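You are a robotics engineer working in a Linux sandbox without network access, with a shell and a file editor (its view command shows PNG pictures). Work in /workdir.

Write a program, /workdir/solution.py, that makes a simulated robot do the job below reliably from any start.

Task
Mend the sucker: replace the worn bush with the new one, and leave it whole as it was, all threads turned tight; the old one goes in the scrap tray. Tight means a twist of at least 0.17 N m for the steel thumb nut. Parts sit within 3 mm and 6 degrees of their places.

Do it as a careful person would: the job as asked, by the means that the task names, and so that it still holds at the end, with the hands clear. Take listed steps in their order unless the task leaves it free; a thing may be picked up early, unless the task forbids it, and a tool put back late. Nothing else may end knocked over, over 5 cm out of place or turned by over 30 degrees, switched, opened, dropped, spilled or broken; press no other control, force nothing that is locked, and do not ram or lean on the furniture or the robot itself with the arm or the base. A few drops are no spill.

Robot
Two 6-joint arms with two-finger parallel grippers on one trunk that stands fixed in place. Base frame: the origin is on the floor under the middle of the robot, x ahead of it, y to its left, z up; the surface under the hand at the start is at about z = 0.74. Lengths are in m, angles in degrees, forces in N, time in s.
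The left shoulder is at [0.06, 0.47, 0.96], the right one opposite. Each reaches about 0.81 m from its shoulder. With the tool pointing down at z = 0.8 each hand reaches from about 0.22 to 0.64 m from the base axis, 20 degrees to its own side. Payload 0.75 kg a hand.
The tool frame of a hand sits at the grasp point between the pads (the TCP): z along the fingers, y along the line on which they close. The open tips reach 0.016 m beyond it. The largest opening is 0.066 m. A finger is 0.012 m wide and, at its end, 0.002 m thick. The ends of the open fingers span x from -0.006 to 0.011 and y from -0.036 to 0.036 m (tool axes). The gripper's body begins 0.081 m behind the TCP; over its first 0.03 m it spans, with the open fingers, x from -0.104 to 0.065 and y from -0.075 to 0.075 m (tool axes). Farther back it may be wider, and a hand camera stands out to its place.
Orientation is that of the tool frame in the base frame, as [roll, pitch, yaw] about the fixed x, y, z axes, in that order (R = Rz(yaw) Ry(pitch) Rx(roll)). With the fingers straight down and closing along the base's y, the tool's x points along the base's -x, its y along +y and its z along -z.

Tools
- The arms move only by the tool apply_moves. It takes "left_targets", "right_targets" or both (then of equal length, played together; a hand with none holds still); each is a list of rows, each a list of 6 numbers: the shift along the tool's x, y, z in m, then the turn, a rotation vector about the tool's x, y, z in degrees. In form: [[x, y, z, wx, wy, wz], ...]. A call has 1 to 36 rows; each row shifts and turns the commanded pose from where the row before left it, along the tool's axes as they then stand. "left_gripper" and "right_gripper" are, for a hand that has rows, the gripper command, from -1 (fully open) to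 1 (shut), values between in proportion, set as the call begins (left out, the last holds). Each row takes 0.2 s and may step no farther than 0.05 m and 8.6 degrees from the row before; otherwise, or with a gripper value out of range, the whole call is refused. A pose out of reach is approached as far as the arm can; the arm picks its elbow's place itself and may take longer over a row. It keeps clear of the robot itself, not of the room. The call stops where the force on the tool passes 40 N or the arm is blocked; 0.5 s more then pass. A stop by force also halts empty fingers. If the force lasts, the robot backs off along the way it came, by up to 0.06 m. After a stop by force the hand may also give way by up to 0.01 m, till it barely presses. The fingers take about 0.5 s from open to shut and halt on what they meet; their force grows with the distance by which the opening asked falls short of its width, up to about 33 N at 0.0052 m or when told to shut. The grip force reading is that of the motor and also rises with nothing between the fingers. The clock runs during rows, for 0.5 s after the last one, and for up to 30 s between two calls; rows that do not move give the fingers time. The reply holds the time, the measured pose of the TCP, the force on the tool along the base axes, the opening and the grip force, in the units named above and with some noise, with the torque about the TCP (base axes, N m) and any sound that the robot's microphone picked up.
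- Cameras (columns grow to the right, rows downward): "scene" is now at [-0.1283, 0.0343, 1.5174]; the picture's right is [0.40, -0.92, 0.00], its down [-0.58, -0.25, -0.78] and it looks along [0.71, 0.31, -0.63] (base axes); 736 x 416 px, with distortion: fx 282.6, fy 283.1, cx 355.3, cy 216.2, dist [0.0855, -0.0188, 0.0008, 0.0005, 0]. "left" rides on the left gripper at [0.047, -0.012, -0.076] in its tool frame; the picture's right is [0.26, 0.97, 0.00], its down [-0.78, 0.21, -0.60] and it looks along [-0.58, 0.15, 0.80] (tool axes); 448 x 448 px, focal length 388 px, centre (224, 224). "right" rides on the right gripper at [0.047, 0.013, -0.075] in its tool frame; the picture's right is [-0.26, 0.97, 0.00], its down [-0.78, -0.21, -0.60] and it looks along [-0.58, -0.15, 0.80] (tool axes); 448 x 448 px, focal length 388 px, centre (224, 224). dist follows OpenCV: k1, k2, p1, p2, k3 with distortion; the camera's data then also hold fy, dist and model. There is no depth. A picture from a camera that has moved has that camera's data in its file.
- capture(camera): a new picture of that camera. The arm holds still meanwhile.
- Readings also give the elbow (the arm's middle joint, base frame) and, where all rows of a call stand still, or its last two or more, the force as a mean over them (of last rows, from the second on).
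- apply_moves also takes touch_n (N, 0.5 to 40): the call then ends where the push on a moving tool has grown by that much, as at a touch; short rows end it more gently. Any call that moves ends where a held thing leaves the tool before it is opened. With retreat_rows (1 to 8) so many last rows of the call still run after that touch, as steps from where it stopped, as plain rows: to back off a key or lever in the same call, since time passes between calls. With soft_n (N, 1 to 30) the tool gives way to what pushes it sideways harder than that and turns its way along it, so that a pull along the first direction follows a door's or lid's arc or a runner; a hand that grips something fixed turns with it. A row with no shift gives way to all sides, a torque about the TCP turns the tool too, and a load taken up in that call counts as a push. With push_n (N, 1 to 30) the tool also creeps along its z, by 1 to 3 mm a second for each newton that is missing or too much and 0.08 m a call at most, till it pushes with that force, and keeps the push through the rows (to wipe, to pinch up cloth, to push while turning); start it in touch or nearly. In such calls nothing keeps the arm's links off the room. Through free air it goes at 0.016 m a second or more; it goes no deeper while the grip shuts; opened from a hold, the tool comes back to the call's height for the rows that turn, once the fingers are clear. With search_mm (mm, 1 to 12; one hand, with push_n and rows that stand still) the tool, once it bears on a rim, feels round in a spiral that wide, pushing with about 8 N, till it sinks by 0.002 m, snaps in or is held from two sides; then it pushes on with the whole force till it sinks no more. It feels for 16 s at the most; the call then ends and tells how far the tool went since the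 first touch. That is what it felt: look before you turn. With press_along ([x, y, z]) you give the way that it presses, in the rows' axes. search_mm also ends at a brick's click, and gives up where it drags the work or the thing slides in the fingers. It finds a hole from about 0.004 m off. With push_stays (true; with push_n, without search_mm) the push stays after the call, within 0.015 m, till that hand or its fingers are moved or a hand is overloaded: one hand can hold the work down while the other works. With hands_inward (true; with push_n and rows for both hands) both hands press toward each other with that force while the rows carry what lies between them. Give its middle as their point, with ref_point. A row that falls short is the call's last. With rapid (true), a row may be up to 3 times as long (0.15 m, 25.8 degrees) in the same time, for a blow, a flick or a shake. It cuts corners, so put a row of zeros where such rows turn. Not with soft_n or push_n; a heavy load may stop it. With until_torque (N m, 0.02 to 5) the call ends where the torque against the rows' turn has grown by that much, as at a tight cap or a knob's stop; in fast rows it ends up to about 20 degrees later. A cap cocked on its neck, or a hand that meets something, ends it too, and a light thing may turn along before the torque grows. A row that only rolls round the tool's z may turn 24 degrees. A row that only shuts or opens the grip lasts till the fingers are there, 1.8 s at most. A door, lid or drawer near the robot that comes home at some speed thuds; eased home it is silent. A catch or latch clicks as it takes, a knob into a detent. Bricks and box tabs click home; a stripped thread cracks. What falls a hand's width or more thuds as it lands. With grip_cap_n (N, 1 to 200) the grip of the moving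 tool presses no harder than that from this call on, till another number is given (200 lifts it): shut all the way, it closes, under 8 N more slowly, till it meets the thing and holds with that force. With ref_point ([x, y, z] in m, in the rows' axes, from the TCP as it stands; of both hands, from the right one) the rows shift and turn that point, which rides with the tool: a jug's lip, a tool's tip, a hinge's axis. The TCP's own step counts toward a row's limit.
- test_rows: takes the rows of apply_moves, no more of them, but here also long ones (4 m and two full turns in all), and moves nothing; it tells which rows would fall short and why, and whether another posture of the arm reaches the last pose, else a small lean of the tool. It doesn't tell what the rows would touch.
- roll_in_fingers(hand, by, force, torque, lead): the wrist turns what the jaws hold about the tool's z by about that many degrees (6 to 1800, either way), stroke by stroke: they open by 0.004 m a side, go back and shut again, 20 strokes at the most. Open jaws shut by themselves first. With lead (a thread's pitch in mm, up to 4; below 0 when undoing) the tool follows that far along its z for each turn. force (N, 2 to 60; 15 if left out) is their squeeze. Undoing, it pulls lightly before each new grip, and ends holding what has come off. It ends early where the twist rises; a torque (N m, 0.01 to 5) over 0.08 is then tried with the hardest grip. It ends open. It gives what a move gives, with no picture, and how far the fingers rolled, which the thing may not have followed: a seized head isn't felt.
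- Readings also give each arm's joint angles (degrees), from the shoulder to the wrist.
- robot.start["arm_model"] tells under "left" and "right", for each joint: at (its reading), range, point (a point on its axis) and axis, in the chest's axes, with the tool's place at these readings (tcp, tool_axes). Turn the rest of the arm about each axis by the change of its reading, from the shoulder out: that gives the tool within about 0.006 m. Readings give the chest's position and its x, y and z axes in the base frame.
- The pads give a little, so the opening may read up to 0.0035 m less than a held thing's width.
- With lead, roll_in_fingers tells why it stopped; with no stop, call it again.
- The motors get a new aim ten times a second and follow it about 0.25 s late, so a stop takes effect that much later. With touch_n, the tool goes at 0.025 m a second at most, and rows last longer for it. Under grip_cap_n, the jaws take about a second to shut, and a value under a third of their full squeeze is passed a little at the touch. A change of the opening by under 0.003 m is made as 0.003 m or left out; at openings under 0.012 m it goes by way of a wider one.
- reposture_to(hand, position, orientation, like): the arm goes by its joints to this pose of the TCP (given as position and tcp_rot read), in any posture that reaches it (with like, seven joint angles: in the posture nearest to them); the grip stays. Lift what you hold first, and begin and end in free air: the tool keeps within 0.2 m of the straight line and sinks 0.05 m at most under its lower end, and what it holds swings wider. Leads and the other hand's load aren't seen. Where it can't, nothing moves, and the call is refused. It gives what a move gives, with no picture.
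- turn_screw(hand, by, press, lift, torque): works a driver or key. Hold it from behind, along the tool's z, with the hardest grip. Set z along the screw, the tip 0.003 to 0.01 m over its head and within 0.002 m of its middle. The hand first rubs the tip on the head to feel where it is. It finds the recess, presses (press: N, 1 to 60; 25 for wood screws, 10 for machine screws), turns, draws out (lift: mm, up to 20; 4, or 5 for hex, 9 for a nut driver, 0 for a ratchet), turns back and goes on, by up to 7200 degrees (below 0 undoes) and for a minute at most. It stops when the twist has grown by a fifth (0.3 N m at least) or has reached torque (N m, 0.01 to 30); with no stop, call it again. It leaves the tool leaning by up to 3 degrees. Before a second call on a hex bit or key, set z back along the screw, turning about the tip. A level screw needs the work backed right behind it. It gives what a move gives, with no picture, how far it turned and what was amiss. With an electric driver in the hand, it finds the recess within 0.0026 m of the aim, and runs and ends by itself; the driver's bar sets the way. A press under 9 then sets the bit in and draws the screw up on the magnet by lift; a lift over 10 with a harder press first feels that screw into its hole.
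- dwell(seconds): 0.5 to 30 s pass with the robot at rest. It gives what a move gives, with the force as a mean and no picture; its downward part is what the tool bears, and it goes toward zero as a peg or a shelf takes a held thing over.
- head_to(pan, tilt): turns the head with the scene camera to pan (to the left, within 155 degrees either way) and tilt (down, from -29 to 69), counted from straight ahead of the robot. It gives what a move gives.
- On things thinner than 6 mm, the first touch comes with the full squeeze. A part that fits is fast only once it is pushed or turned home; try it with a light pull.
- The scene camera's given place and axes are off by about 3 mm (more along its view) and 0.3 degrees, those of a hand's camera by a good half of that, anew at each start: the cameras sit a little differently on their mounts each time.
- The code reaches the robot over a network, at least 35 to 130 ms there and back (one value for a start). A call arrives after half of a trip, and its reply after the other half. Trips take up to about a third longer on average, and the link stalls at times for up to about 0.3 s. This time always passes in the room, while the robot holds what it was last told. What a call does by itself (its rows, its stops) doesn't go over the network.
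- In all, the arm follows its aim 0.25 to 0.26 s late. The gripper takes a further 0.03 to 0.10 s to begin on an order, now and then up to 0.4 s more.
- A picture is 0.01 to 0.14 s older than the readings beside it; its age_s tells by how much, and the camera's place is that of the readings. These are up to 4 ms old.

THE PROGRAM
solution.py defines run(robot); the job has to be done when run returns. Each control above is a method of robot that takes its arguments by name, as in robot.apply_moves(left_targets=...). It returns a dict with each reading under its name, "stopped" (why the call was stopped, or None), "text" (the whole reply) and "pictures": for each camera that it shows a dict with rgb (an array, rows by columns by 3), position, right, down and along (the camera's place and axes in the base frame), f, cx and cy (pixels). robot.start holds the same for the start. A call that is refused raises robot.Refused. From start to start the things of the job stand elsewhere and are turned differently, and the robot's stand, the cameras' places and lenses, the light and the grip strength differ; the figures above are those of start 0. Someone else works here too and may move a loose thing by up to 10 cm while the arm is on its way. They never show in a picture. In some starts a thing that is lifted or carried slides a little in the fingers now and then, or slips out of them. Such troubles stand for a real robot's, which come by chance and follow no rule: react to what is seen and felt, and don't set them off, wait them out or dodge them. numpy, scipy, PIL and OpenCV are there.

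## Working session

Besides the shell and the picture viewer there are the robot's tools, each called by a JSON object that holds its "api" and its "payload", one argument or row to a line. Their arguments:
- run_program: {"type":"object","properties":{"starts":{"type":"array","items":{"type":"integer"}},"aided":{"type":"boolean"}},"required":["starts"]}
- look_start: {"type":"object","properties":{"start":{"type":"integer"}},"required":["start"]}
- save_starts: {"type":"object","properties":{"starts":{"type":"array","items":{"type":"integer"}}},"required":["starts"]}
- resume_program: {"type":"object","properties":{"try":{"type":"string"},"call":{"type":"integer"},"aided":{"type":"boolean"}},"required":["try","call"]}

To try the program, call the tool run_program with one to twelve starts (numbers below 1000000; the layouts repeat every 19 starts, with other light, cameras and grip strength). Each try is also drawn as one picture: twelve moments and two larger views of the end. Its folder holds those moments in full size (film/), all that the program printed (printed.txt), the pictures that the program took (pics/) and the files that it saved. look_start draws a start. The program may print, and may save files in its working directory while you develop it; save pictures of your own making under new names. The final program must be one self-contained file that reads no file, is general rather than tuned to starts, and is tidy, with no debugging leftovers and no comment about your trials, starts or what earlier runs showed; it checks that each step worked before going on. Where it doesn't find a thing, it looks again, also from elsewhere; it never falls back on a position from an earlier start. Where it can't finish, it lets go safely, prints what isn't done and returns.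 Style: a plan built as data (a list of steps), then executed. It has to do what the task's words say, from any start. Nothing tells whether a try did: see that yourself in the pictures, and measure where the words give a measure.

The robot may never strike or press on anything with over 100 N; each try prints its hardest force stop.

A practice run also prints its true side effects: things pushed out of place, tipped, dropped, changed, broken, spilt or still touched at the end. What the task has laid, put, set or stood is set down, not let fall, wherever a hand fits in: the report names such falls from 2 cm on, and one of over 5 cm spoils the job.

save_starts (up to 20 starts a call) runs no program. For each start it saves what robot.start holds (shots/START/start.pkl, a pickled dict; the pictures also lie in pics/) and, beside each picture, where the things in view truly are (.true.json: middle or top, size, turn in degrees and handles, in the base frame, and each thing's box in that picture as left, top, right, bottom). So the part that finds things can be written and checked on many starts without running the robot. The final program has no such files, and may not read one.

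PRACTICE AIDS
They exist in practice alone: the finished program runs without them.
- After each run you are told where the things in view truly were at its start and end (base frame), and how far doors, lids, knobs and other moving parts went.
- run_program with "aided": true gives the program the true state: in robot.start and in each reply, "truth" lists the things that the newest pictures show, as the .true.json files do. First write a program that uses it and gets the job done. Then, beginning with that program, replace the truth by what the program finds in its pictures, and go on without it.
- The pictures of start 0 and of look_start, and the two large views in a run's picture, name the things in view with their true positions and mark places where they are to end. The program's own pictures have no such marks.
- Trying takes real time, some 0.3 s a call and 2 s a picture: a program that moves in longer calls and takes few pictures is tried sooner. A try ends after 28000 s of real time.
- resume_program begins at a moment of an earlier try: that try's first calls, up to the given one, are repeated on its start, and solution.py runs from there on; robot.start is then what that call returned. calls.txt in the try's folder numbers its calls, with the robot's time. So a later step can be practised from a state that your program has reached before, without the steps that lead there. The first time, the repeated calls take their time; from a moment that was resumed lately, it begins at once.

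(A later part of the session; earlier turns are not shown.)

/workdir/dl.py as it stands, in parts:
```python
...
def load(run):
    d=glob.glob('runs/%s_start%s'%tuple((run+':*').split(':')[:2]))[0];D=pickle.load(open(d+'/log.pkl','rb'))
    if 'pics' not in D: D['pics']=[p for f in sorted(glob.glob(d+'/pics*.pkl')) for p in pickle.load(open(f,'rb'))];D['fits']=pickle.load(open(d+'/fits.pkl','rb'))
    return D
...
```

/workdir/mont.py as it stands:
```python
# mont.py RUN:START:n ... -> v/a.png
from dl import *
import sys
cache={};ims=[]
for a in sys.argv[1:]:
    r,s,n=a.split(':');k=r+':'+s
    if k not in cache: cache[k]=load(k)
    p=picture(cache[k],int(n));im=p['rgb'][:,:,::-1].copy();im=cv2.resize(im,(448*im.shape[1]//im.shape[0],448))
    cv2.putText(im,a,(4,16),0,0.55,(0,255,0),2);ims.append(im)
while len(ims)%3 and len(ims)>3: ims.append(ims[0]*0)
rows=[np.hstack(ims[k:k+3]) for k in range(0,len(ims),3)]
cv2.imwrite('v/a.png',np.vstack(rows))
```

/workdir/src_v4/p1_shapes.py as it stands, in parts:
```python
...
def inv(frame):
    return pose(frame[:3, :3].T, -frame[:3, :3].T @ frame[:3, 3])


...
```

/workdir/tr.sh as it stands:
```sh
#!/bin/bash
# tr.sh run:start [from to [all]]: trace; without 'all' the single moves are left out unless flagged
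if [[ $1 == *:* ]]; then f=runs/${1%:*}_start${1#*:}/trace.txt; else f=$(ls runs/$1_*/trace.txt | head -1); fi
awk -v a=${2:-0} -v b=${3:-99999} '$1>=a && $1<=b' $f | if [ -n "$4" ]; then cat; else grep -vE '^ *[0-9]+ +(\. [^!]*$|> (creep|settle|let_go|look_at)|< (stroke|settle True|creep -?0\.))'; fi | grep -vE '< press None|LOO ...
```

{"api": "run_program", "payload": {
  "starts": [20,21,22,23,24,25,26,27,28,29,30,32],
  "aided": true
}}

```text
start 20: the program ran to its end; ended at 3948 s after 1806 calls; force stops 0; side effects: lifter cup is still touched; picture: runs/088_start20/film.png
truly, at the start (base frame, m): sucker piston middle [0.54, 0.17, 0.802], turned -90.0 degrees; new bush middle [0.515, 0.053, 0.755], turned 96.0 degrees; blue cover plate middle [0.54, 0.17, 0.804], turned -90.0 degrees; white spacer ring middle [0.54, 0.17, 0.832], turned -90.0 degrees; steel thumb nut middle [0.54, 0.215, 0.814], turned -90.0 degrees; steel thumb nut middle [0.54, 0.125, 0.814], turned -90.0 degrees; red sucker cup middle [0.54, 0.17, 0.847], turned -90.0 degrees; worn bush middle [0.54, 0.17, 0.793], turned -90.0 degrees; scrap tray top [0.27, -0.11, 0.744], turned -101.0 degrees; scrap tray middle [0.27, -0.11, 0.752], turned -101.0 degrees
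truly, at the end (base frame, m): sucker piston middle [0.54, 0.17, 0.802], turned -92.0 degrees; new bush middle [0.54, 0.17, 0.793], turned 121.0 degrees; blue cover plate middle [0.54, 0.169, 0.804], turned -90.0 degrees; white spacer ring middle [0.541, 0.17, 0.832], turned -107.0 degrees; steel thumb nut middle [0.54, 0.215, 0.814], turned -85.0 degrees; steel thumb nut middle [0.54, 0.125, 0.814], turned -113.0 degrees; worn bush middle [0.271, -0.105, 0.759], turned -118.0 degrees; scrap tray top [0.27, -0.11, 0.744], turned -101.0 degrees; scrap tray middle [0.27, -0.11, 0.752], turned -101.0 degrees
[31] take off cup: drop
[88] take off ring: drop
[287] unscrew first nut: drop
[1084] put on ring: drop
[1314] snap on cup: the cup is nowhere to be seen
snap on cup: the fingers could not be put round the cup
[1556] snap on cup: the cup is nowhere to be seen
snap on cup: the fingers could not be put round the cup
[1802] snap on cup: the fingers could not be put round the cup
Not done: snap on cup, stand clear

calls 1806 pictures 454 real 4455 clock 3948.3

start 21: the program ran to its end; ended at 1959 s after 1283 calls; force stops 1, the hardest at 40 N; side effects: none; picture: runs/088_start21/film.png
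truly, at the start (base frame, m): new bush middle [0.337, 0.218, 0.755], turned -172.0 degrees; blue cover plate middle [0.509, 0.255, 0.804], turned -45.0 degrees; white spacer ring middle [0.509, 0.255, 0.832], turned -45.0 degrees; steel thumb nut middle [0.477, 0.286, 0.814], turned -45.0 degrees; steel thumb nut middle [0.541, 0.223, 0.814], turned -45.0 degrees; red sucker cup middle [0.509, 0.255, 0.847], turned -45.0 degrees; worn bush middle [0.509, 0.255, 0.793], turned -45.0 degrees; scrap tray top [0.516, -0.134, 0.744], turned -56.0 degrees; scrap tray middle [0.516, -0.134, 0.752], turned -56.0 degrees; leaflet middle [0.746, 0.383, 0.873], turned -57.0 degrees
truly, at the end (base frame, m): sucker piston middle [0.509, 0.255, 0.802], turned -33.0 degrees; new bush middle [0.509, 0.254, 0.793], turned -133.0 degrees; blue cover plate middle [0.51, 0.254, 0.804], turned -45.0 degrees; white spacer ring middle [0.51, 0.255, 0.832], turned -42.0 degrees; steel thumb nut middle [0.477, 0.286, 0.814], turned -82.0 degrees; steel thumb nut middle [0.541, 0.223, 0.814], turned -78.0 degrees; red sucker cup middle [0.509, 0.255, 0.847], turned -105.0 degrees; worn bush middle [0.508, -0.141, 0.759], turned -145.0 degrees; scrap tray top [0.516, -0.134, 0.744], turned -56.0 degrees; scrap tray middle [0.516, -0.134, 0.752], turned -56.0 degrees
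[30] take off cup: drop
[299] unscrew second nut: drop
[412] scrap worn bush: drop
[560] put on new bush: drop
put on new bush: the new bush is nowhere to be seen
The sucker is mended, and the worn bush is in the scrap tray.

calls 1283 pictures 207 real 2082 clock 1958.8

start 22: the program ran to its end; ended at 1316 s after 1056 calls; force stops 1, the hardest at 40 N; side effects: lifter bush old is still touched; picture: runs/088_start22/film.png
truly, at the start (base frame, m): sucker piston middle [0.54, 0.12, 0.802], turned -90.0 degrees; new bush middle [0.574, 0.238, 0.755], turned -24.0 degrees; blue cover plate middle [0.54, 0.12, 0.804], turned -90.0 degrees; white spacer ring middle [0.54, 0.12, 0.832], turned -90.0 degrees; steel thumb nut middle [0.54, 0.165, 0.814], turned -90.0 degrees; steel thumb nut middle [0.54, 0.075, 0.814], turned -90.0 degrees; red sucker cup middle [0.54, 0.12, 0.847], turned -90.0 degrees; worn bush middle [0.54, 0.12, 0.793], turned -90.0 degrees; scrap tray top [0.27, -0.16, 0.744], turned -101.0 degrees; scrap tray middle [0.27, -0.16, 0.752], turned -101.0 degrees
truly, at the end (base frame, m): sucker piston middle [0.539, 0.12, 0.803], turned -92.0 degrees; new bush middle [0.574, 0.238, 0.755], turned -24.0 degrees; blue cover plate middle [0.357, 0.28, 0.744], turned -34.0 degrees; white spacer ring middle [0.39, 0.085, 0.749], turned 94.0 degrees; steel thumb nut middle [0.429, 0.19, 0.746], turned -16.0 degrees; steel thumb nut middle [0.471, 0.244, 0.746], turned -44.0 degrees; red sucker cup middle [0.477, 0.157, 0.752], turned -89.0 degrees; worn bush middle [0.352, 0.189, 0.806], turned 109.0 degrees; scrap tray top [0.27, -0.16, 0.744], turned -101.0 degrees; scrap tray middle [0.27, -0.16, 0.752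], turned -101.0 degrees
[31] take off cup: drop
[55] take off ring: drop
[483] scrap worn bush: drop
[599] scrap worn bush: the left hand has been forced off its way
[712] scrap worn bush: something is in the way of the worn bush
[827] scrap worn bush: something is in the way of the worn bush
[942] scrap worn bush: something is in the way of the worn bush
the hand is not clear: something is in the way of the worn bush
Not done: scrap worn bush, press piston, put on new bush, put on plate, screw on second nut, screw on first nut, tighten second nut, tighten first nut, put on ring, snap on cup, stand clear

calls 1056 pictures 82 real 1344 clock 1315.7

start 23: the program ran to its end; ended at 1842 s after 1210 calls; force stops 0; side effects: none; picture: runs/088_start23/film.png
truly, at the start (base frame, m): sucker piston middle [0.54, 0.17, 0.802], turned -90.0 degrees; new bush middle [0.662, 0.236, 0.755], turned -79.0 degrees; blue cover plate middle [0.54, 0.17, 0.804], turned -90.0 degrees; white spacer ring middle [0.54, 0.17, 0.832], turned -90.0 degrees; steel thumb nut middle [0.54, 0.215, 0.814], turned -90.0 degrees; steel thumb nut middle [0.54, 0.125, 0.814], turned -90.0 degrees; red sucker cup middle [0.54, 0.17, 0.847], turned -90.0 degrees; worn bush middle [0.54, 0.17, 0.793], turned -90.0 degrees; scrap tray top [0.27, -0.11, 0.744], turned -101.0 degrees; scrap tray middle [0.27, -0.11, 0.752], turned -101.0 degrees
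truly, at the end (base frame, m): sucker piston middle [0.54, 0.169, 0.802], turned -86.0 degrees; new bush middle [0.54, 0.169, 0.793], turned -107.0 degrees; blue cover plate middle [0.539, 0.17, 0.804], turned -90.0 degrees; white spacer ring middle [0.54, 0.169, 0.832], turned -85.0 degrees; steel thumb nut middle [0.54, 0.215, 0.814], turned -157.0 degrees; steel thumb nut middle [0.54, 0.125, 0.814], turned -142.0 degrees; red sucker cup middle [0.54, 0.169, 0.847], turned -50.0 degrees; worn bush middle [0.269, -0.107, 0.759], turned -119.0 degrees; scrap tray top [0.27, -0.11, 0.744], turned -101.0 degrees; scrap tray middle [0.27, -0.11, 0.752], turned -101.0 degrees
[30] take off cup: drop
[245] unscrew first nut: drop
[632] screw on second nut: drop
[1056] snap on cup: drop
The sucker is mended, and the worn bush is in the scrap tray.

calls 1210 pictures 158 real 1969 clock 1842.3

start 24: the program ran to its end; ended at 2836 s after 1426 calls; force stops 0; side effects: none; picture: runs/088_start24/film.png
truly, at the start (base frame, m): new bush middle [0.608, 0.408, 0.755], turned 48.0 degrees; blue cover plate middle [0.54, 0.17, 0.804], turned -90.0 degrees; steel thumb nut middle [0.54, 0.215, 0.814], turned -90.0 degrees; steel thumb nut middle [0.54, 0.125, 0.814], turned -90.0 degrees; red sucker cup middle [0.54, 0.17, 0.847], turned -90.0 degrees; worn bush middle [0.54, 0.17, 0.793], turned -90.0 degrees; scrap tray top [0.27, -0.11, 0.744], turned -101.0 degrees; scrap tray middle [0.27, -0.11, 0.752], turned -101.0 degrees
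truly, at the end (base frame, m): sucker piston middle [0.539, 0.171, 0.803], turned -89.0 degrees; new bush middle [0.539, 0.17, 0.793], turned 16.0 degrees; blue cover plate middle [0.54, 0.17, 0.804], turned -89.0 degrees; steel thumb nut middle [0.54, 0.215, 0.814], turned -130.0 degrees; steel thumb nut middle [0.54, 0.125, 0.814], turned -125.0 degrees; red sucker cup middle [0.43, 0.138, 0.748], turned -23.0 degrees; worn bush middle [0.268, -0.105, 0.759], turned -109.0 degrees; scrap tray top [0.27, -0.11, 0.744], turned -101.0 degrees; scrap tray middle [0.27, -0.11, 0.752], turned -101.0 degrees
[31] take off cup: drop
[60] take off ring: drop
[435] scrap worn bush: drop
[1065] put on ring: the ring is nowhere to be seen
put on ring: the ring is nowhere to be seen
[1238] put on ring: the ring is nowhere to be seen
put on ring: the right hand has been forced off its way
[1422] put on ring: the ring is nowhere to be seen
Not done: put on ring, snap on cup, stand clear

calls 1426 pictures 310 real 3159 clock 2836.0

start 25: the program ran to its end; ended at 3317 s after 1714 calls; force stops 0; side effects: none; picture: runs/088_start25/film.png
truly, at the start (base frame, m): sucker piston middle [0.54, 0.17, 0.802], turned -90.0 degrees; new bush middle [0.599, 0.261, 0.755], turned -88.0 degrees; blue cover plate middle [0.54, 0.17, 0.804], turned -90.0 degrees; white spacer ring middle [0.54, 0.17, 0.832], turned -90.0 degrees; steel thumb nut middle [0.54, 0.215, 0.814], turned -90.0 degrees; steel thumb nut middle [0.54, 0.125, 0.814], turned -90.0 degrees; red sucker cup middle [0.54, 0.17, 0.847], turned -90.0 degrees; worn bush middle [0.54, 0.17, 0.793], turned -90.0 degrees; scrap tray top [0.27, -0.11, 0.744], turned -101.0 degrees; scrap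 tray middle [0.27, -0.11, 0.752], turned -101.0 degrees
truly, at the end (base frame, m): sucker piston middle [0.54, 0.17, 0.803], turned -92.0 degrees; new bush middle [0.54, 0.17, 0.793], turned -127.0 degrees; blue cover plate middle [0.54, 0.17, 0.804], turned -91.0 degrees; white spacer ring middle [0.54, 0.17, 0.832], turned 1.0 degrees; steel thumb nut middle [0.54, 0.215, 0.814], turned -136.0 degrees; steel thumb nut middle [0.54, 0.125, 0.814], turned -93.0 degrees; worn bush middle [0.268, -0.109, 0.759], turned -118.0 degrees; scrap tray top [0.27, -0.11, 0.744], turned -101.0 degrees; scrap tray middle [0.27, -0.11, 0.752], turned -101.0 degrees
[58] take off ring: drop
[342] unscrew second nut: drop
[483] put on new bush: drop
[850] screw on first nut: drop
[1058] put on ring: drop
[1151] snap on cup: drop
[1310] snap on cup: the cup is nowhere to be seen
snap on cup: the cup is nowhere to be seen
[1573] snap on cup: the cup is nowhere to be seen
snap on cup: the fingers could not be put round the cup
Not done: snap on cup, stand clear

calls 1714 pictures 394 real 3302 clock 3317.2

start 26: the program ran to its end; ended at 2331 s after 1522 calls; force stops 0; side effects: none; picture: runs/088_start26/film.png
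truly, at the start (base frame, m): new bush middle [0.596, 0.139, 0.755], turned 74.0 degrees; blue cover plate middle [0.54, 0.17, 0.804], turned -90.0 degrees; steel thumb nut middle [0.54, 0.215, 0.814], turned -90.0 degrees; steel thumb nut middle [0.54, 0.125, 0.814], turned -90.0 degrees; red sucker cup middle [0.54, 0.17, 0.847], turned -90.0 degrees; scrap tray top [0.27, -0.11, 0.744], turned -101.0 degrees; scrap tray middle [0.27, -0.11, 0.752], turned -101.0 degrees
truly, at the end (base frame, m): sucker piston middle [0.541, 0.169, 0.803], turned -92.0 degrees; new bush middle [0.541, 0.17, 0.793], turned 123.0 degrees; blue cover plate middle [0.541, 0.17, 0.804], turned -90.0 degrees; white spacer ring middle [0.542, 0.169, 0.832], turned 22.0 degrees; steel thumb nut middle [0.54, 0.215, 0.814], turned -76.0 degrees; steel thumb nut middle [0.54, 0.125, 0.814], turned -57.0 degrees; red sucker cup middle [0.542, 0.169, 0.848], turned 48.0 degrees; worn bush middle [0.27, -0.107, 0.759], turned 20.0 degrees; scrap tray top [0.27, -0.11, 0.744], turned -101.0 degrees; scrap tray middle [0.27, -0.11, 0.752], turned -101.0 degrees
[60] take off ring: drop
[580] scrap worn bush: drop
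[684] put on new bush: drop
[714] put on new bush: the fingers could not be put round the new bush
[760] put on new bush: the part has left the fingers
[1274] put on ring: drop
[1363] snap on cup: drop
The sucker is mended, and the worn bush is in the scrap tray.

calls 1522 pictures 207 real 2677 clock 2330.8

start 27: the program ran to its end; ended at 1527 s after 1150 calls; force stops 1, the hardest at 40 N; side effects: none; picture: runs/088_start27/film.png
truly, at the start (base frame, m): sucker piston middle [0.54, 0.12, 0.802], turned -90.0 degrees; new bush middle [0.472, 0.1, 0.755], turned 139.0 degrees; blue cover plate middle [0.54, 0.12, 0.804], turned -90.0 degrees; white spacer ring middle [0.54, 0.12, 0.832], turned -90.0 degrees; steel thumb nut middle [0.54, 0.165, 0.814], turned -90.0 degrees; steel thumb nut middle [0.54, 0.075, 0.814], turned -90.0 degrees; red sucker cup middle [0.54, 0.12, 0.847], turned -90.0 degrees; worn bush middle [0.54, 0.12, 0.793], turned -90.0 degrees; scrap tray top [0.27, -0.16, 0.744], turned -101.0 degrees; scrap tray middle [0.27, -0.16, 0.752], turned -101.0 degrees
truly, at the end (base frame, m): sucker piston middle [0.54, 0.12, 0.802], turned -97.0 degrees; new bush middle [0.541, 0.119, 0.793], turned 53.0 degrees; blue cover plate middle [0.54, 0.12, 0.804], turned -90.0 degrees; white spacer ring middle [0.54, 0.12, 0.832], turned 141.0 degrees; steel thumb nut middle [0.54, 0.165, 0.814], turned -134.0 degrees; steel thumb nut middle [0.54, 0.075, 0.814], turned -108.0 degrees; red sucker cup middle [0.54, 0.12, 0.847], turned -92.0 degrees; worn bush middle [0.267, -0.155, 0.759], turned -110.0 degrees; scrap tray top [0.27, -0.16, 0.744], turned -101.0 degrees; scrap tray middle [0.27, -0.16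, 0.752], turned -101.0 degrees
[66] take off ring: drop
[268] unscrew first nut: drop
[401] unscrew second nut: drop
[1033] put on ring: drop
The sucker is mended, and the worn bush is in the scrap tray.

calls 1150 pictures 136 real 1546 clock 1527.4

start 28: the program ran to its end; ended at 1687 s after 1202 calls; force stops 0; side effects: none; picture: runs/088_start28/film.png
truly, at the start (base frame, m): sucker piston middle [0.58, 0.255, 0.802], turned -45.0 degrees; new bush middle [0.372, 0.324, 0.755], turned 66.0 degrees; blue cover plate middle [0.58, 0.255, 0.804], turned -45.0 degrees; white spacer ring middle [0.58, 0.255, 0.832], turned -45.0 degrees; steel thumb nut middle [0.548, 0.286, 0.814], turned -45.0 degrees; steel thumb nut middle [0.612, 0.223, 0.814], turned -45.0 degrees; red sucker cup middle [0.58, 0.255, 0.847], turned -45.0 degrees; worn bush middle [0.58, 0.255, 0.793], turned -45.0 degrees; scrap tray top [0.587, -0.134, 0.744], turned -56.0 degrees; scrap tray middle [0.587, -0.134, 0.752], turned -56.0 degrees
truly, at the end (base frame, m): sucker piston middle [0.58, 0.255, 0.802], turned -34.0 degrees; new bush middle [0.58, 0.255, 0.793], turned 94.0 degrees; blue cover plate middle [0.579, 0.254, 0.804], turned -45.0 degrees; white spacer ring middle [0.58, 0.255, 0.832], turned 86.0 degrees; steel thumb nut middle [0.548, 0.286, 0.814], turned -128.0 degrees; steel thumb nut middle [0.612, 0.223, 0.814], turned -65.0 degrees; red sucker cup middle [0.58, 0.255, 0.847], turned 77.0 degrees; worn bush middle [0.579, -0.135, 0.759], turned -100.0 degrees; scrap tray top [0.587, -0.134, 0.744], turned -56.0 degrees; scrap tray middle [0.587, -0.134, 0.752], turned -56.0 degrees
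[267] unscrew first nut: drop
[426] scrap worn bush: drop
[526] put on new bush: drop
[1023] put on ring: drop
[1091] snap on cup: drop
The sucker is mended, and the worn bush is in the scrap tray.

calls 1202 pictures 171 real 1803 clock 1686.7

start 29: the program ran to its end; ended at 1749 s after 1211 calls; force stops 0; side effects: none; picture: runs/088_start29/film.png
truly, at the start (base frame, m): new bush middle [0.644, 0.201, 0.755], turned 26.0 degrees; blue cover plate middle [0.54, 0.17, 0.804], turned -90.0 degrees; steel thumb nut middle [0.54, 0.215, 0.814], turned -90.0 degrees; steel thumb nut middle [0.54, 0.125, 0.814], turned -90.0 degrees; red sucker cup middle [0.54, 0.17, 0.847], turned -90.0 degrees; worn bush middle [0.54, 0.17, 0.793], turned -90.0 degrees; scrap tray top [0.27, -0.11, 0.744], turned -101.0 degrees; scrap tray middle [0.27, -0.11, 0.752], turned -101.0 degrees
truly, at the end (base frame, m): sucker piston middle [0.54, 0.17, 0.802], turned -87.0 degrees; new bush middle [0.54, 0.17, 0.793], turned 178.0 degrees; blue cover plate middle [0.54, 0.171, 0.804], turned -90.0 degrees; white spacer ring middle [0.541, 0.17, 0.832], turned -90.0 degrees; steel thumb nut middle [0.54, 0.215, 0.814], turned -127.0 degrees; steel thumb nut middle [0.54, 0.125, 0.814], turned -146.0 degrees; red sucker cup middle [0.54, 0.17, 0.847], turned 27.0 degrees; worn bush middle [0.276, -0.111, 0.759], turned -114.0 degrees; scrap tray top [0.27, -0.11, 0.744], turned -101.0 degrees; scrap tray middle [0.27, -0.11, 0.752], turned -101.0 degrees
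[59] take off ring: drop
[327] unscrew second nut: drop
[463] put on new bush: drop
[831] screw on first nut: drop
[1014] put on ring: drop
[1093] snap on cup: drop
The sucker is mended, and the worn bush is in the scrap tray.

calls 1211 pictures 164 real 1891 clock 1748.5

start 30: the program ran to its end; ended at 1764 s after 1236 calls; force stops 0; side effects: none; picture: runs/088_start30/film.png
truly, at the start (base frame, m): sucker piston middle [0.54, 0.17, 0.802], turned -90.0 degrees; new bush middle [0.601, 0.119, 0.755], turned 163.0 degrees; blue cover plate middle [0.54, 0.17, 0.804], turned -90.0 degrees; white spacer ring middle [0.54, 0.17, 0.832], turned -90.0 degrees; steel thumb nut middle [0.54, 0.215, 0.814], turned -90.0 degrees; steel thumb nut middle [0.54, 0.125, 0.814], turned -90.0 degrees; red sucker cup middle [0.54, 0.17, 0.847], turned -90.0 degrees; worn bush middle [0.54, 0.17, 0.793], turned -90.0 degrees; scrap tray top [0.27, -0.11, 0.744], turned -101.0 degrees; scrap tray middle [0.27, -0.11, 0.752], turned -101.0 degrees
truly, at the end (base frame, m): sucker piston middle [0.54, 0.169, 0.803], turned -89.0 degrees; new bush middle [0.54, 0.169, 0.793], turned 144.0 degrees; blue cover plate middle [0.539, 0.17, 0.804], turned -90.0 degrees; white spacer ring middle [0.54, 0.169, 0.832], turned -14.0 degrees; steel thumb nut middle [0.54, 0.215, 0.814], turned -108.0 degrees; steel thumb nut middle [0.54, 0.125, 0.814], turned 130.0 degrees; red sucker cup middle [0.541, 0.169, 0.847], turned -160.0 degrees; worn bush middle [0.269, -0.101, 0.759], turned 63.0 degrees; scrap tray top [0.27, -0.11, 0.744], turned -101.0 degrees; scrap tray middle [0.27, -0.11, 0.752], turned -101.0 degrees
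[56] take off ring: drop
[230] unscrew first nut: drop
[374] unscrew second nut: drop
[451] scrap worn bush: drop
[844] screw on first nut: drop
The sucker is mended, and the worn bush is in the scrap tray.

calls 1236 pictures 176 real 1914 clock 1763.6

start 32: the program ran to its end; ended at 2510 s after 1569 calls; force stops 6, the hardest at 40 N; side effects: none; picture: runs/088_start32/film.png
truly, at the start (base frame, m): new bush middle [0.492, 0.171, 0.755], turned -142.0 degrees; blue cover plate middle [0.59, 0.22, 0.804], turned -90.0 degrees; steel thumb nut middle [0.59, 0.265, 0.814], turned -90.0 degrees; steel thumb nut middle [0.59, 0.175, 0.814], turned -90.0 degrees; red sucker cup middle [0.59, 0.22, 0.847], turned -90.0 degrees; worn bush middle [0.59, 0.22, 0.793], turned -90.0 degrees; scrap tray top [0.32, -0.06, 0.744], turned -101.0 degrees; scrap tray middle [0.32, -0.06, 0.752], turned -101.0 degrees
truly, at the end (base frame, m): sucker piston middle [0.59, 0.22, 0.802], turned -83.0 degrees; new bush middle [0.591, 0.22, 0.793], turned 173.0 degrees; blue cover plate middle [0.59, 0.22, 0.804], turned -90.0 degrees; white spacer ring middle [0.59, 0.22, 0.832], turned 115.0 degrees; steel thumb nut middle [0.59, 0.265, 0.814], turned 148.0 degrees; steel thumb nut middle [0.59, 0.175, 0.814], turned 102.0 degrees; red sucker cup middle [0.59, 0.22, 0.847], turned -16.0 degrees; worn bush middle [0.318, -0.056, 0.759], turned 148.0 degrees; scrap tray top [0.32, -0.06, 0.744], turned -101.0 degrees; scrap tray middle [0.32, -0.06, 0.752], turned -101.0 degrees
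[64] take off ring: drop
[288] unscrew first nut: drop
[401] unscrew second nut: drop
[473] scrap worn bush: the part has left the fingers
[511] scrap worn bush: drop
[537] scrap worn bush: the part has left the fingers
[636] put on new bush: drop
[911] screw on second nut: drop
[1300] put on ring: drop
[1433] snap on cup: drop
The sucker is mended, and the worn bush is in the scrap tray.

calls 1569 pictures 242 real 2741 clock 2509.9
```

```bash
cd /workdir; cat > t53.py <<'E'
import sys
from dl import load
import numpy as np
# t53.py RUN:START word : true places of a thing over time
D=load(sys.argv[1]);S=np.linalg.inv(D['true_sucker']);last={}
for n,_,_,r in D['log']:
    for t in r.get('truth') or []:
        if sys.argv[2] in t['name'] and 'centre' in t:
            c=1000*np.array(t['centre'])
            if np.abs(c-last.get(t['name'],0)).max()>6:
                last[t['name']]=c;print(n,t['name'],c.round(),(S@np.r_[c,1])[:3].round(),'tilt',t['tilt'])
E
python3 t53.py 088:20 cup | tail -4; echo; python3 t53.py 088:24 ring | tail -4; echo; python3 t53.py 088:25 cup | tail -4; echo; python3 t53.py 088:22 "worn" | tail -12; grep DROP runs/088_start2[045]/trace.txt | grep -E "cup|ring" | sed -E 's/\(.*\)//'
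```

```text
28 red sucker cup [546. 168. 884.] [  2.   6. 144.] tilt 3
30 red sucker cup [527. 181. 889.] [-11. -13. 149.] tilt 3
31 red sucker cup [163.  73. 753.] [  97. -377.   13.] tilt 66
32 red sucker cup [102.  65. 152.] [ 105. -438. -588.] tilt 67

55 white spacer ring [543. 169. 861.] [  1.   3. 121.] tilt 2
56 white spacer ring [544. 169. 868.] [  1.   4. 128.] tilt 2
59 white spacer ring [496. 197. 884.] [-27. -44. 144.] tilt 2
60 white spacer ring [456. 174. 749.] [ -4. -84.   9.] tilt 90

1148 red sucker cup [428. 246. 765.] [ -76. -112.   25.] tilt 1
1150 red sucker cup [504. 198. 896.] [-28. -36. 156.] tilt 0
1151 red sucker cup [218. 503. 758.] [-333. -322.   18.] tilt 78
1152 red sucker cup [168. 543. 752.] [-373. -372.   12.] tilt 67

604 worn bush [358. 190. 900.] [ -70. -182.  160.] tilt 4
605 worn bush [355. 185. 811.] [ -65. -185.   71.] tilt 1
623 worn bush [352. 189. 804.] [ -69. -188.   64.] tilt 2
714 worn bush [352. 192. 892.] [ -72. -188.  152.] tilt 4
716 worn bush [355. 186. 814.] [ -66. -185.   74.] tilt 1
730 worn bush [352. 188. 807.] [ -68. -188.   67.] tilt 2
829 worn bush [352. 189. 894.] [ -69. -188.  154.] tilt 2
831 worn bush [354. 186. 815.] [ -66. -186.   75.] tilt 1
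845 worn bush [352. 189. 808.] [ -69. -188.   68.] tilt 2
944 worn bush [352. 189. 893.] [ -69. -188.  153.] tilt 3
945 worn bush [354. 185. 813.] [ -65. -186.   73.] tilt 1
972 worn bush [352. 189. 806.] [ -69. -188.   66.] tilt 2
runs/088_start20/trace.txt:  30     !! DROP cup  [-13.1 -16.6 136. ]
runs/088_start20/trace.txt:  87     !! DROP ring  [-22.3 -30.4 131.6]
runs/088_start20/trace.txt:1083   !! DROP ring  [-20.  -16.  139.8]
runs/088_start24/trace.txt:  30     !! DROP cup  [-15.4 -25.8 139.8]
runs/088_start24/trace.txt:  59     !! DROP ring  [-28.1 -46.6 133.5]
runs/088_start25/trace.txt:  57     !! DROP ring  [  3.5 -34.3 127.7]
runs/088_start25/trace.txt:1057   !! DROP ring  [  8.4 -21.5 135.8]
runs/088_start25/trace.txt:1150   !! DROP cup  [-17.7 -48.8 138.1]
```

```bash
cd /workdir && ./tr.sh 088:22 483 720 | grep -v "< sight" | cut -c1-150 | head -70
```

```text
483 ! apply_moves HEARD thud None None [20.73, -16.67, -0.91] clock 667.5
483 foot [19.9 -14 129.7] hd -42 lag [0.1 0.8 -0.3 0.1 0.1 -0.1] eff 5.9 w 48.7 g 0 F [20 -16 -1] Tz 0.02 tw -0.01 !HEARD thud 
483 < set_down RAISED Slip drop
483 STEP RAISED drop
483 > recover
486 > retrieve worn bush
488 < locate worn bush False 0.23/205 foot [0 0 106] mid [0 0] tilt 0.0 | true [-76 -356] foot 0 tilt 0
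490 < locate worn bush False 0.21/207 foot [0 0 106] mid [0 0] tilt 0.0 | true [-76 -356] foot 0 tilt 0
492 < locate worn bush False 0.26/213 foot [0 0 106] mid [0 0] tilt 0.0 | true [-76 -356] foot 0 tilt 0
492 > search worn bush
495 < scan worn bush False foot [19.8 -14.2 0] mid [19.8 -14.2] tilt 0.0 | true [-76 -356] foot 0 tilt 0
497 < scan worn bush False foot [19.8 -14.2 0] mid [19.8 -14.2] tilt 0.0 | true [-76 -356] foot 0 tilt 0
500 < scan worn bush False foot [19.8 -14.2 0] mid [19.8 -14.2] tilt 0.0 
503 < scan worn bush False foot [19.8 -14.2 0] mid [19.8 -14.2] tilt 0.0 
505 < scan worn bush False foot [19.8 -14.2 0] mid [19.8 -14.2] tilt 0.0 
507 < scan worn bush False foot [19.8 -14.2 0] mid [19.8 -14.2] tilt 0.0 
509 < scan worn bush False foot [19.8 -14.2 0] mid [19.8 -14.2] tilt 0.0 
512 < scan worn bush False foot [19.8 -14.2 0] mid [19.8 -14.2] tilt 0.0 
514 < scan worn bush False foot [19.8 -14.2 0] mid [19.8 -14.2] tilt 0.0 
516 < scan worn bush False 0.53/210 foot [19.8 -14.2 0] mid [19.8 -14.2] tilt 0.0 | true [-76 -356] foot 0 tilt 0
519 < scan worn bush False foot [19.8 -14.2 0] mid [19.8 -14.2] tilt 0.0 
521 < scan worn bush False foot [19.8 -14.2 0] mid [19.8 -14.2] tilt 0.0 
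523 < scan worn bush False foot [19.8 -14.2 0] mid [19.8 -14.2] tilt 0.0 
526 < scan worn bush False foot [19.8 -14.2 0] mid [19.8 -14.2] tilt 0.0 
528 < scan worn bush False foot [19.8 -14.2 0] mid [19.8 -14.2] tilt 0.0 
530 < scan worn bush False foot [19.8 -14.2 0] mid [19.8 -14.2] tilt 0.0 
532 < scan worn bush False foot [19.8 -14.2 0] mid [19.8 -14.2] tilt 0.0 
535 < scan worn bush False foot [19.8 -14.2 0] mid [19.8 -14.2] tilt 0.0 
537 < scan worn bush True REST -180 0.57/246 foot [-77.3 -356.5 1.6] mid [-77.3 -356.4] tilt 0.2 | true [-76 -356] foot 0 tilt 0
537 ##### scrap worn bush
537 < stance (-71.19,27)
537 > reach_for worn bush 0
537 < way_to_take (-171.21,40) crowded 0
540 < scan worn bush True 0.60/254 foot [-75.3 -356.2 0.3] mid [-75.3 -356.3] tilt 0.5 | true [-76 -356] foot 0 tilt 0
540 < way_to_take (-171.31,36) crowded 0
543 < scan worn bush True 0.59/255 foot [-76 -356 0.2] mid [-76 -356.3] tilt 0.8 | true [-76 -356] foot 0 tilt 0
546 < locate worn bush True 0.54/251 foot [-75.6 -356.6 -0.2] mid [-75.5 -356.7] tilt 0.5 | true [-76 -356] foot 0 tilt 0
599 < creep RAISED Trouble the left hand has been forced off its way
599 STEP RAISED the left hand has been forced off its way
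599 > recover
601 ##### scrap worn bush
601 < stance (-71.19,27)
602 < see_held worn bush 0.69/198 moved [0.7 0.2 -3.6] [0.1 37.2 -0] foot [-52.3 -337.2 132.7] tilt 37.6 | true [-52 -345] foot 120 tilt 37
602 > park
602 < free_spot @[-61.5 -184 0]
602 > set_down @[-61.5 -184 0]
602 < stance (0.39,73.23)
607 < see_held worn bush 0.69/203 moved [0.3 0.1 0] [0 0 0] foot [-65.9 -185.5 55.3] tilt 1.3 | true [-66 -185] foot 55 tilt 1
711 < creep 50.65
712 < see_held worn bush 0.71/209 moved [-0.1 0 -0] [0 0.2 -0] foot [-72.1 -189.8 46.8] tilt 3.5 | true [-72 -189] foot 45 tilt 3
712 < see_held worn bush 0.71/214 moved [0 0 -0] [0 0.1 0] foot [-72.1 -189.9 46.8] tilt 3.6 | true [-72 -189] foot 45 tilt 3
712 < set_down RAISED Trouble something is in the way of the worn bush
712 < park RAISED Trouble something is in the way of the worn bush
712 STEP RAISED something is in the way of the worn bush
712 > recover
714 ##### scrap worn bush
714 < stance (-71.19,27)
715 < see_held worn bush 0.71/242 moved [0.2 0.1 -0.1] [-0.4 0.8 0] foot [-72.4 -189.4 137] tilt 4.7 | true [-72 -188] foot 135 tilt 4
715 > park
715 < free_spot @[-61.5 -184 0]
715 > set_down @[-61.5 -184 0]
715 < stance (0.39,74.34)
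718 < see_held worn bush 0.64/238 moved [0 0 -0] [0 0 0] foot [-66.8 -185.5 58.6] tilt 1.3 | true [-67 -185] foot 58 tilt 1
```

```bash
cd /workdir && ./tr.sh 088:22 546 602 all | cut -c1-125 | awk 'NR<16 || NR>56'; python3 mont.py 088:22:540 088:22:546 088:22:602 088:24:60 088:25:1151 088:25:1152 2>&1 | tail -1
```

```text
546 < locate worn bush True 0.54/251 foot [-75.6 -356.6 -0.2] mid [-75.5 -356.7] tilt 0.5 | true [-76 -356] foot 0 tilt 0
546 > creep @[-76.3 -351.4 30.2] force=3 near=1
547 pads [-76.3 -348.2 42.2] hd -172 lag [-0.2 -0.5 -0.5 0.2 0.1 -0] eff -8.6 w 48.7 g 0 F [3 -2 4] Tz -0.03 tw 0.04 
549 pads [-76.6 -348.6 41.2] hd -172 lag [0 0 0.1 -0.1 -0.1 -0] eff -0.4 w 48.7 g 0 F [-2 2 -0] Tz -0.02 tw 0.06 
551 pads [-76.2 -349.1 40.7] hd -172 lag [0 0 0 -0.1 0 -0] eff 0.0 w 48.7 g 0 F [0 1 -1] Tz -0.04 tw 0.04 
553 pads [-76.5 -349.1 40.5] hd -172 lag [0 0 0.1 -0.1 0 0.1] eff -0.2 w 48.7 g 0 F [0 0 -1] Tz 0.01 tw 0.08 
555 pads [-76.7 -349 39.4] hd -172 lag [0 0 0 -0.1 -0.1 -0] eff -0.1 w 48.7 g 0 F [0 1 -0] Tz -0.04 tw 0.04 
557 pads [-76.8 -349.7 39.5] hd -172 lag [0 0 0 -0.1 0.1 0.1] eff -0.2 w 48.7 g 0 F [-2 2 -1] Tz 0.0 tw 0.04 
559 pads [-77 -349.3 38.6] hd -172 lag [0 0 0.1 -0.1 -0.1 0] eff -0.8 w 48.7 g 0 F [-1 1 -0] Tz -0.03 tw 0.05 
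561 pads [-77.6 -349.8 38.1] hd -172 lag [0 0 0.1 -0.1 -0.1 0] eff 0.0 w 48.7 g 0 F [0 2 -0] Tz -0.04 tw 0.04 
563 pads [-77.1 -349.5 37.2] hd -173 lag [0 0 0 -0.1 -0.2 -0.1] eff -0.4 w 48.7 g 0 F [2 -1 -0] Tz -0.15 tw 0.01 
565 pads [-77.4 -349.3 37] hd -173 lag [0 0 0 -0.2 0 0.1] eff 0.1 w 48.7 g 0 F [-2 1 0] Tz -0.02 tw 0.05 
567 pads [-77.8 -349.8 36.3] hd -173 lag [0 -0.1 0.1 0 -0.2 0] eff -1.0 w 48.7 g 0 F [0 1 1] Tz -0.14 tw 0.02 
569 pads [-79.3 -350.9 34.3] hd -172 lag [0 0 0 -0.2 0 0.1] eff -0.5 w 48.7 g 0 F [0 1 -0] Tz -0.03 tw 0.05 
571 pads [-79.3 -350.8 33.5] hd -172 lag [0 0 0 -0.2 0 0.1] eff 0.2 w 48.7 g 0 F [0 1 -1] Tz -0.02 tw 0.05 
IndexError: list index out of range
```

```bash
cd /workdir && ./tr.sh 088:24 58 100 | grep -v "< sight" | cut -c1-140 | head -24; echo; ./tr.sh 088:25 1152 1720 | grep -E "true \[|RAISED|True" | cut -c1-140 | head -30
```

```text
58 < see_held ring 0.94/62 moved [-0.4 0.2 -0.2] [-0.7 1.3 -0] foot [1.1 3.5 122] tilt 1.4 | true [1 4] foot 122 tilt 2
58 > park
58 < free_spot @[-64.5 -109.1 0]
58 > set_down @[-64.5 -109.1 0]
58 < stance (-32.19,7.29)
59 !! DROP ring (True, False, 95.63416759317036, 47.00915564931152, 10.202540247574902) [-28.1 -46.6 133.5]
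60 ! apply_moves HEARD thud None None [-2.54, 1.34, -0.61] clock 89.8
60 foot [-26.6 -45 136.7] hd -32 lag [0 0.7 -0.2 0 0 0.2] eff 6.5 w 32.8 g 0 F [-4 2 -1] Tz 0.05 tw 0.04 !HEARD thud 
60 < set_down RAISED Slip drop
60 < park RAISED Slip drop
60 STEP RAISED drop
60 > recover
63 > retrieve ring
65 < locate ring False 0.33/94 foot [0 0 106] mid [0 0] tilt 0.0 
67 < locate ring False 0.35/103 foot [0 0 106] mid [0 0] tilt 0.0 
69 < locate ring True 0.41/93 foot [-5.9 -3.6 83] mid [-5.8 -3.7] tilt 1.2 | true [-4 -84] foot 0 tilt 90
69 > search ring
72 < scan ring False 0.84/115 foot [-26.5 -44.8 0] mid [-26.5 -44.8] tilt 0.0 | true [-4 -84] foot 0 tilt 90
74 < scan ring False 0.83/121 foot [-26.5 -44.8 0] mid [-26.5 -44.8] tilt 0.0 | true [-4 -84] foot 0 tilt 90
76 < scan ring True REST -90 0.84/124 foot [-4.6 -85.2 0.5] mid [-4.6 -85.3] tilt 0.3 | true [-4 -84] foot 0 tilt 90
76 ##### take_off ring
76 == 3 @call 76 clock 129.8
76 ##### press_piston
79 < locate piston True 0.76/168 foot [0 -0.3 24.6] mid [0.5 1.2] tilt 2.0 | true [1 1] foot 25 tilt 2

1191 < scan cup True REST -66 0.25/224 foot [294.5 -312.3 0.9] mid [294.6 -312.3] tilt 0.1 
1248 < scan cup True REST 66 0.35/117 foot [334.8 -234.3 0.6] mid [334.8 -234.3] tilt 0.2 
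1250 < scan cup True REST -66 0.29/63 foot [283.7 -228.3 -0.1] mid [283.7 -228.3] tilt 0.1 
1253 < scan cup True REST -66 0.27/74 foot [338.7 -245.1 1.6] mid [338.7 -245.1] tilt 0.1 
1310 < search RAISED Trouble the cup is nowhere to be seen
1310 < reach_for RAISED Trouble the cup is nowhere to be seen
1310 < carry_to_pin RAISED Trouble the cup is nowhere to be seen
1310 STEP RAISED the cup is nowhere to be seen
1324 < find_mount True 0.93/141
1333 < scan cup False foot [-26.8 -34.3 0] mid [-26.8 -34.3] tilt 0.0 | true [-372 -373] foot -12 tilt 67
1344 < scan cup True REST -66 0.51/47 foot [228.2 -267.4 -0.8] mid [228.1 -267.4] tilt 0.2 
1350 < scan cup False REST -66 foot [228.2 -267.4 -0.8] mid [228.1 -267.4] tilt 0.2 | true [-372 -373] foot -12 tilt 67
1361 < scan cup True 0.47/80 foot [227.3 -286.3 -0.9] mid [227.3 -286.3] tilt 0.0 
1367 < scan cup False foot [227.3 -286.3 -0.9] mid [227.3 -286.3] tilt 0.0 | true [-372 -373] foot -12 tilt 67
1384 < scan cup False foot [227.3 -286.3 -0.9] mid [227.3 -286.3] tilt 0.0 | true [-372 -373] foot -12 tilt 67
1387 < scan cup True 0.40/106 foot [250.9 -221.9 -0.8] mid [250.8 -221.9] tilt 0.2 
1394 < scan cup False foot [250.9 -221.9 -0.8] mid [250.8 -221.9] tilt 0.2 | true [-372 -373] foot -12 tilt 67
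1411 < scan cup False foot [250.9 -221.9 -0.8] mid [250.8 -221.9] tilt 0.2 | true [-372 -373] foot -12 tilt 67
1420 < search RAISED Trouble the cup is nowhere to be seen
1420 < reach_for RAISED Trouble the cup is nowhere to be seen
1424 < bring_back RAISED Trouble the cup is nowhere to be seen
1424 < retrieve RAISED Trouble the cup is nowhere to be seen
1424 < recover RAISED Trouble the cup is nowhere to be seen
1464 < scan cup True REST -66 0.37/81 foot [297.9 -312.7 0.6] mid [297.9 -312.7] tilt 0.0 
1516 < scan cup True 0.35/147 foot [223.5 -299.4 -0.8] mid [223.5 -299.4] tilt 0.1 
1573 < search RAISED Trouble the cup is nowhere to be seen
1573 < reach_for RAISED Trouble the cup is nowhere to be seen
1573 < carry_to_pin RAISED Trouble the cup is nowhere to be seen
1573 STEP RAISED the cup is nowhere to be seen
1587 < find_mount True 0.94/141
```

```bash
cd /workdir && python3 - <<'E'
from dl import load
D=load('088:24')
print([n for n,_,_,r in D['log'] if any('ring' in t['name'] for t in r.get('truth') or [])][-6:])
E
grep DROP runs/088_start24/trace.txt | sed -E 's/\(.*\)//' | tail -1; python3 t53.py 088:24 worn | sed -n 4,9p; grep -c REACH runs/088_start22/trace.txt; python3 - <<'E'
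from dl import load
D=load('088:22')
for n,name,kw,r in D['log']:
    if n in (548,): print(r['text'][:500])
E
./tr.sh 088:22 585 600 all | cut -c1-125 | tail -14; ./tr.sh 088:26 684 716 | grep -E "True|way_to|RAISED|creep" | cut -c1-140; ./tr.sh 088:21 560 700 | grep -E "True|way_to|RAISED|bring" | cut -c1-140 | head
```

```text
[390, 391, 392, 393, 406, 407]
 434 !! DROP worn bush  [ 20.4 -11.6 123.3]
420 worn bush [542. 169. 824.] [ 1.  2. 84.] tilt 5
421 worn bush [542. 170. 832.] [ 0.  2. 92.] tilt 4
423 worn bush [541. 170. 842.] [  0.   1. 102.] tilt 4
425 worn bush [541. 171. 849.] [ -1.   1. 109.] tilt 4
427 worn bush [541. 170. 858.] [  0.   1. 118.] tilt 4
429 worn bush [541. 171. 867.] [ -1.   1. 127.] tilt 4
0
clock: 852.7
left_position: [0.1961, 0.1933, 0.7915]
left_tcp_rot: [-180.0, 34.2, 10.5]
left_ft_force: [2.3, -2.0, 3.8]
left_torque: [0.09, 0.21, -0.05]
left_gripper_width: 0.0487
left_grip_force: 0.0
left_joint angles: [46.1, 26.0, 0.0, 119.4, 33.0, 59.7, -146.7]
left_elbow: [0.188, 0.3371, 1.2039]
left hand out of reach, approached as far as the arm can: row 1 (row 1: the arm would meet the robot's body; short by 0.004 m and 1.0 degrees)
right_position: [0.3291, -0.3639, 1.0003]
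right_tcp_rot:
585 > settle @[-76.3 -351.4 30.2]
586 pads [-77.9 -354.8 19.9] hd -172 lag [-0.1 -0.8 0.3 -0.2 -0.1 0] eff -12.8 w 48.7 g 0 F [-2 4 5] Tz -0.12 tw 0.01 
587 pads [-76.8 -355.5 19.4] hd -171 lag [-0.2 -0.5 0.2 -0.5 -0.3 0.1] eff -8.8 w 48.7 g 0 F [-3 4 3] Tz -0.06 tw -0.02 
588 pads [-76.5 -355.6 19.5] hd -171 lag [-0.1 -0.6 0.2 -0.9 -0.3 0.2] eff -9.0 w 48.7 g 0 F [-4 6 2] Tz -0.09 tw -0.03 
589 pads [-76.6 -356.6 19.8] hd -171 lag [-0.1 -0.5 0.2 -0.7 -0.2 0.2] eff -8.8 w 32.2 g 33 F [-4 5 3] Tz 0.01 tw 0.01 
590 > creep @[-77.4 -351 50.7] force=8 stride=8 near=6
592 foot [-77.2 -357.9 1.9] hd -171 lag [0 0 0 0 -0.1 -0.1] eff 0.4 w 32.2 g 33 F [0 0 -1] Tz -0.06 tw 0.04 
594 foot [-76.9 -358.2 2.5] hd -171 lag [0 0 0 0.1 -0.2 -0.2] eff -0.1 w 32.2 g 33 F [-1 2 -0] Tz -0.11 tw 0.04 
596 foot [-76.8 -357.9 2.4] hd -171 lag [0 0 0 0 -0.2 -0.2] eff -0.2 w 32.2 g 33 F [2 -2 -2] Tz -0.14 tw 0.01 
598 foot [-76.4 -357.5 2] hd -171 lag [0 0 0 0 -0.2 -0.3] eff 0.2 w 31.9 g 33 F [1 -1 -2] Tz -0.1 tw 0.02 
599 foot [-48.4 -349.3 41.5] hd -172 lag [0 0.9 0.1 -0.4 -0.3 0.3] eff 12.8 w 31.9 g 33 F [0 1 -8] Tz -0.02 tw 0.05 
599 < creep RAISED Trouble the left hand has been forced off its way
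599 STEP RAISED the left hand has been forced off its way
599 > recover
684 < set_down RAISED Slip drop
684 < park RAISED Slip drop
684 < carry_to_pin RAISED Slip drop
684 STEP RAISED drop
696 < scan new bush True REST 67 0.48/292 foot [-10.9 135.5 -0.3] mid [-10.7 135.3] tilt 0.8 | true [-7 133] foot -11 tilt 67
696 < way_to_take (-25.21,33) crowded 1
698 < scan new bush True REST 67 0.68/260 foot [-5.4 137.2 -0.5] mid [-5.6 137.1] tilt 0.6 | true [-7 133] foot -11 tilt 67
698 < way_to_take (-25.56,36) crowded 1
700 < scan new bush True REST 90 0.31/269 foot [-1.2 136 -2.8] mid [-1.4 136] tilt 0.8 | true [-7 133] foot -11 tilt 67
700 < way_to_take (-25.92,36) crowded 1
702 < scan new bush True REST 67 0.69/256 foot [-5.6 137.1 -1] mid [-5.7 136.9] tilt 0.8 | true [-7 133] foot -11 tilt 67
702 < way_to_take (-25.55,36) crowded 1
705 < scan new bush True REST -90 0.31/250 foot [-10.7 126.5 0.4] mid [-10.6 126.6] tilt 0.6 | true [-7 133] foot -11 tilt 67
705 < way_to_take (-25.81,30) crowded 0
707 < scan new bush True REST 67 0.68/260 foot [-5.7 137.2 -0.7] mid [-5.7 137] tilt 0.7 | true [-7 133] foot -11 tilt 67
707 < way_to_take (-25.54,36) crowded 1
709 < scan new bush True REST -67 0.31/261 foot [-9.4 130.6 -1.2] mid [-9.5 130.5] tilt 0.5 | true [-7 133] foot -11 tilt 67
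709 < way_to_take (-35.99,40) crowded 0
711 < scan new bush True REST 67 0.70/255 foot [-5.4 136.9 -1] mid [-5.3 136.7] tilt 0.6 | true [-7 133] foot -11 tilt 67
711 < way_to_take (-25.58,36) crowded 1
714 < scan new bush True REST 132 0.30/262 foot [-8.4 132.5 0.8] mid [-8.4 132.9] tilt 1.3 | true [-7 133] foot -11 tilt 67
714 < reach_for RAISED Trouble the fingers could not be put round the new bush
714 < carry_to_pin RAISED Trouble the fingers could not be put round the new bush
714 STEP RAISED the fingers could not be put round the new bush
560 < carry_to_pin RAISED Slip drop
560 STEP RAISED drop
625 < search RAISED Trouble the new bush is nowhere to be seen
625 < retrieve RAISED Trouble the new bush is nowhere to be seen
625 < recover RAISED Trouble the new bush is nowhere to be seen
634 > bring_back new bush
639 < find_mount True 0.96/142
668 < scan new bush True REST -67 0.69/149 foot [-101.3 -357.3 0] mid [-101.4 -357.3] tilt 0.5 | true [-105 -356] foot -9 tilt 67
668 < way_to_take (151.34,36) crowded 1
671 < scan new bush True REST -90 0.42/112 foot [-102.8 -360.1 -3.9] mid [-102.9 -360.1] tilt 0.2 | true [-105 -356] foot -9 tilt 67
```

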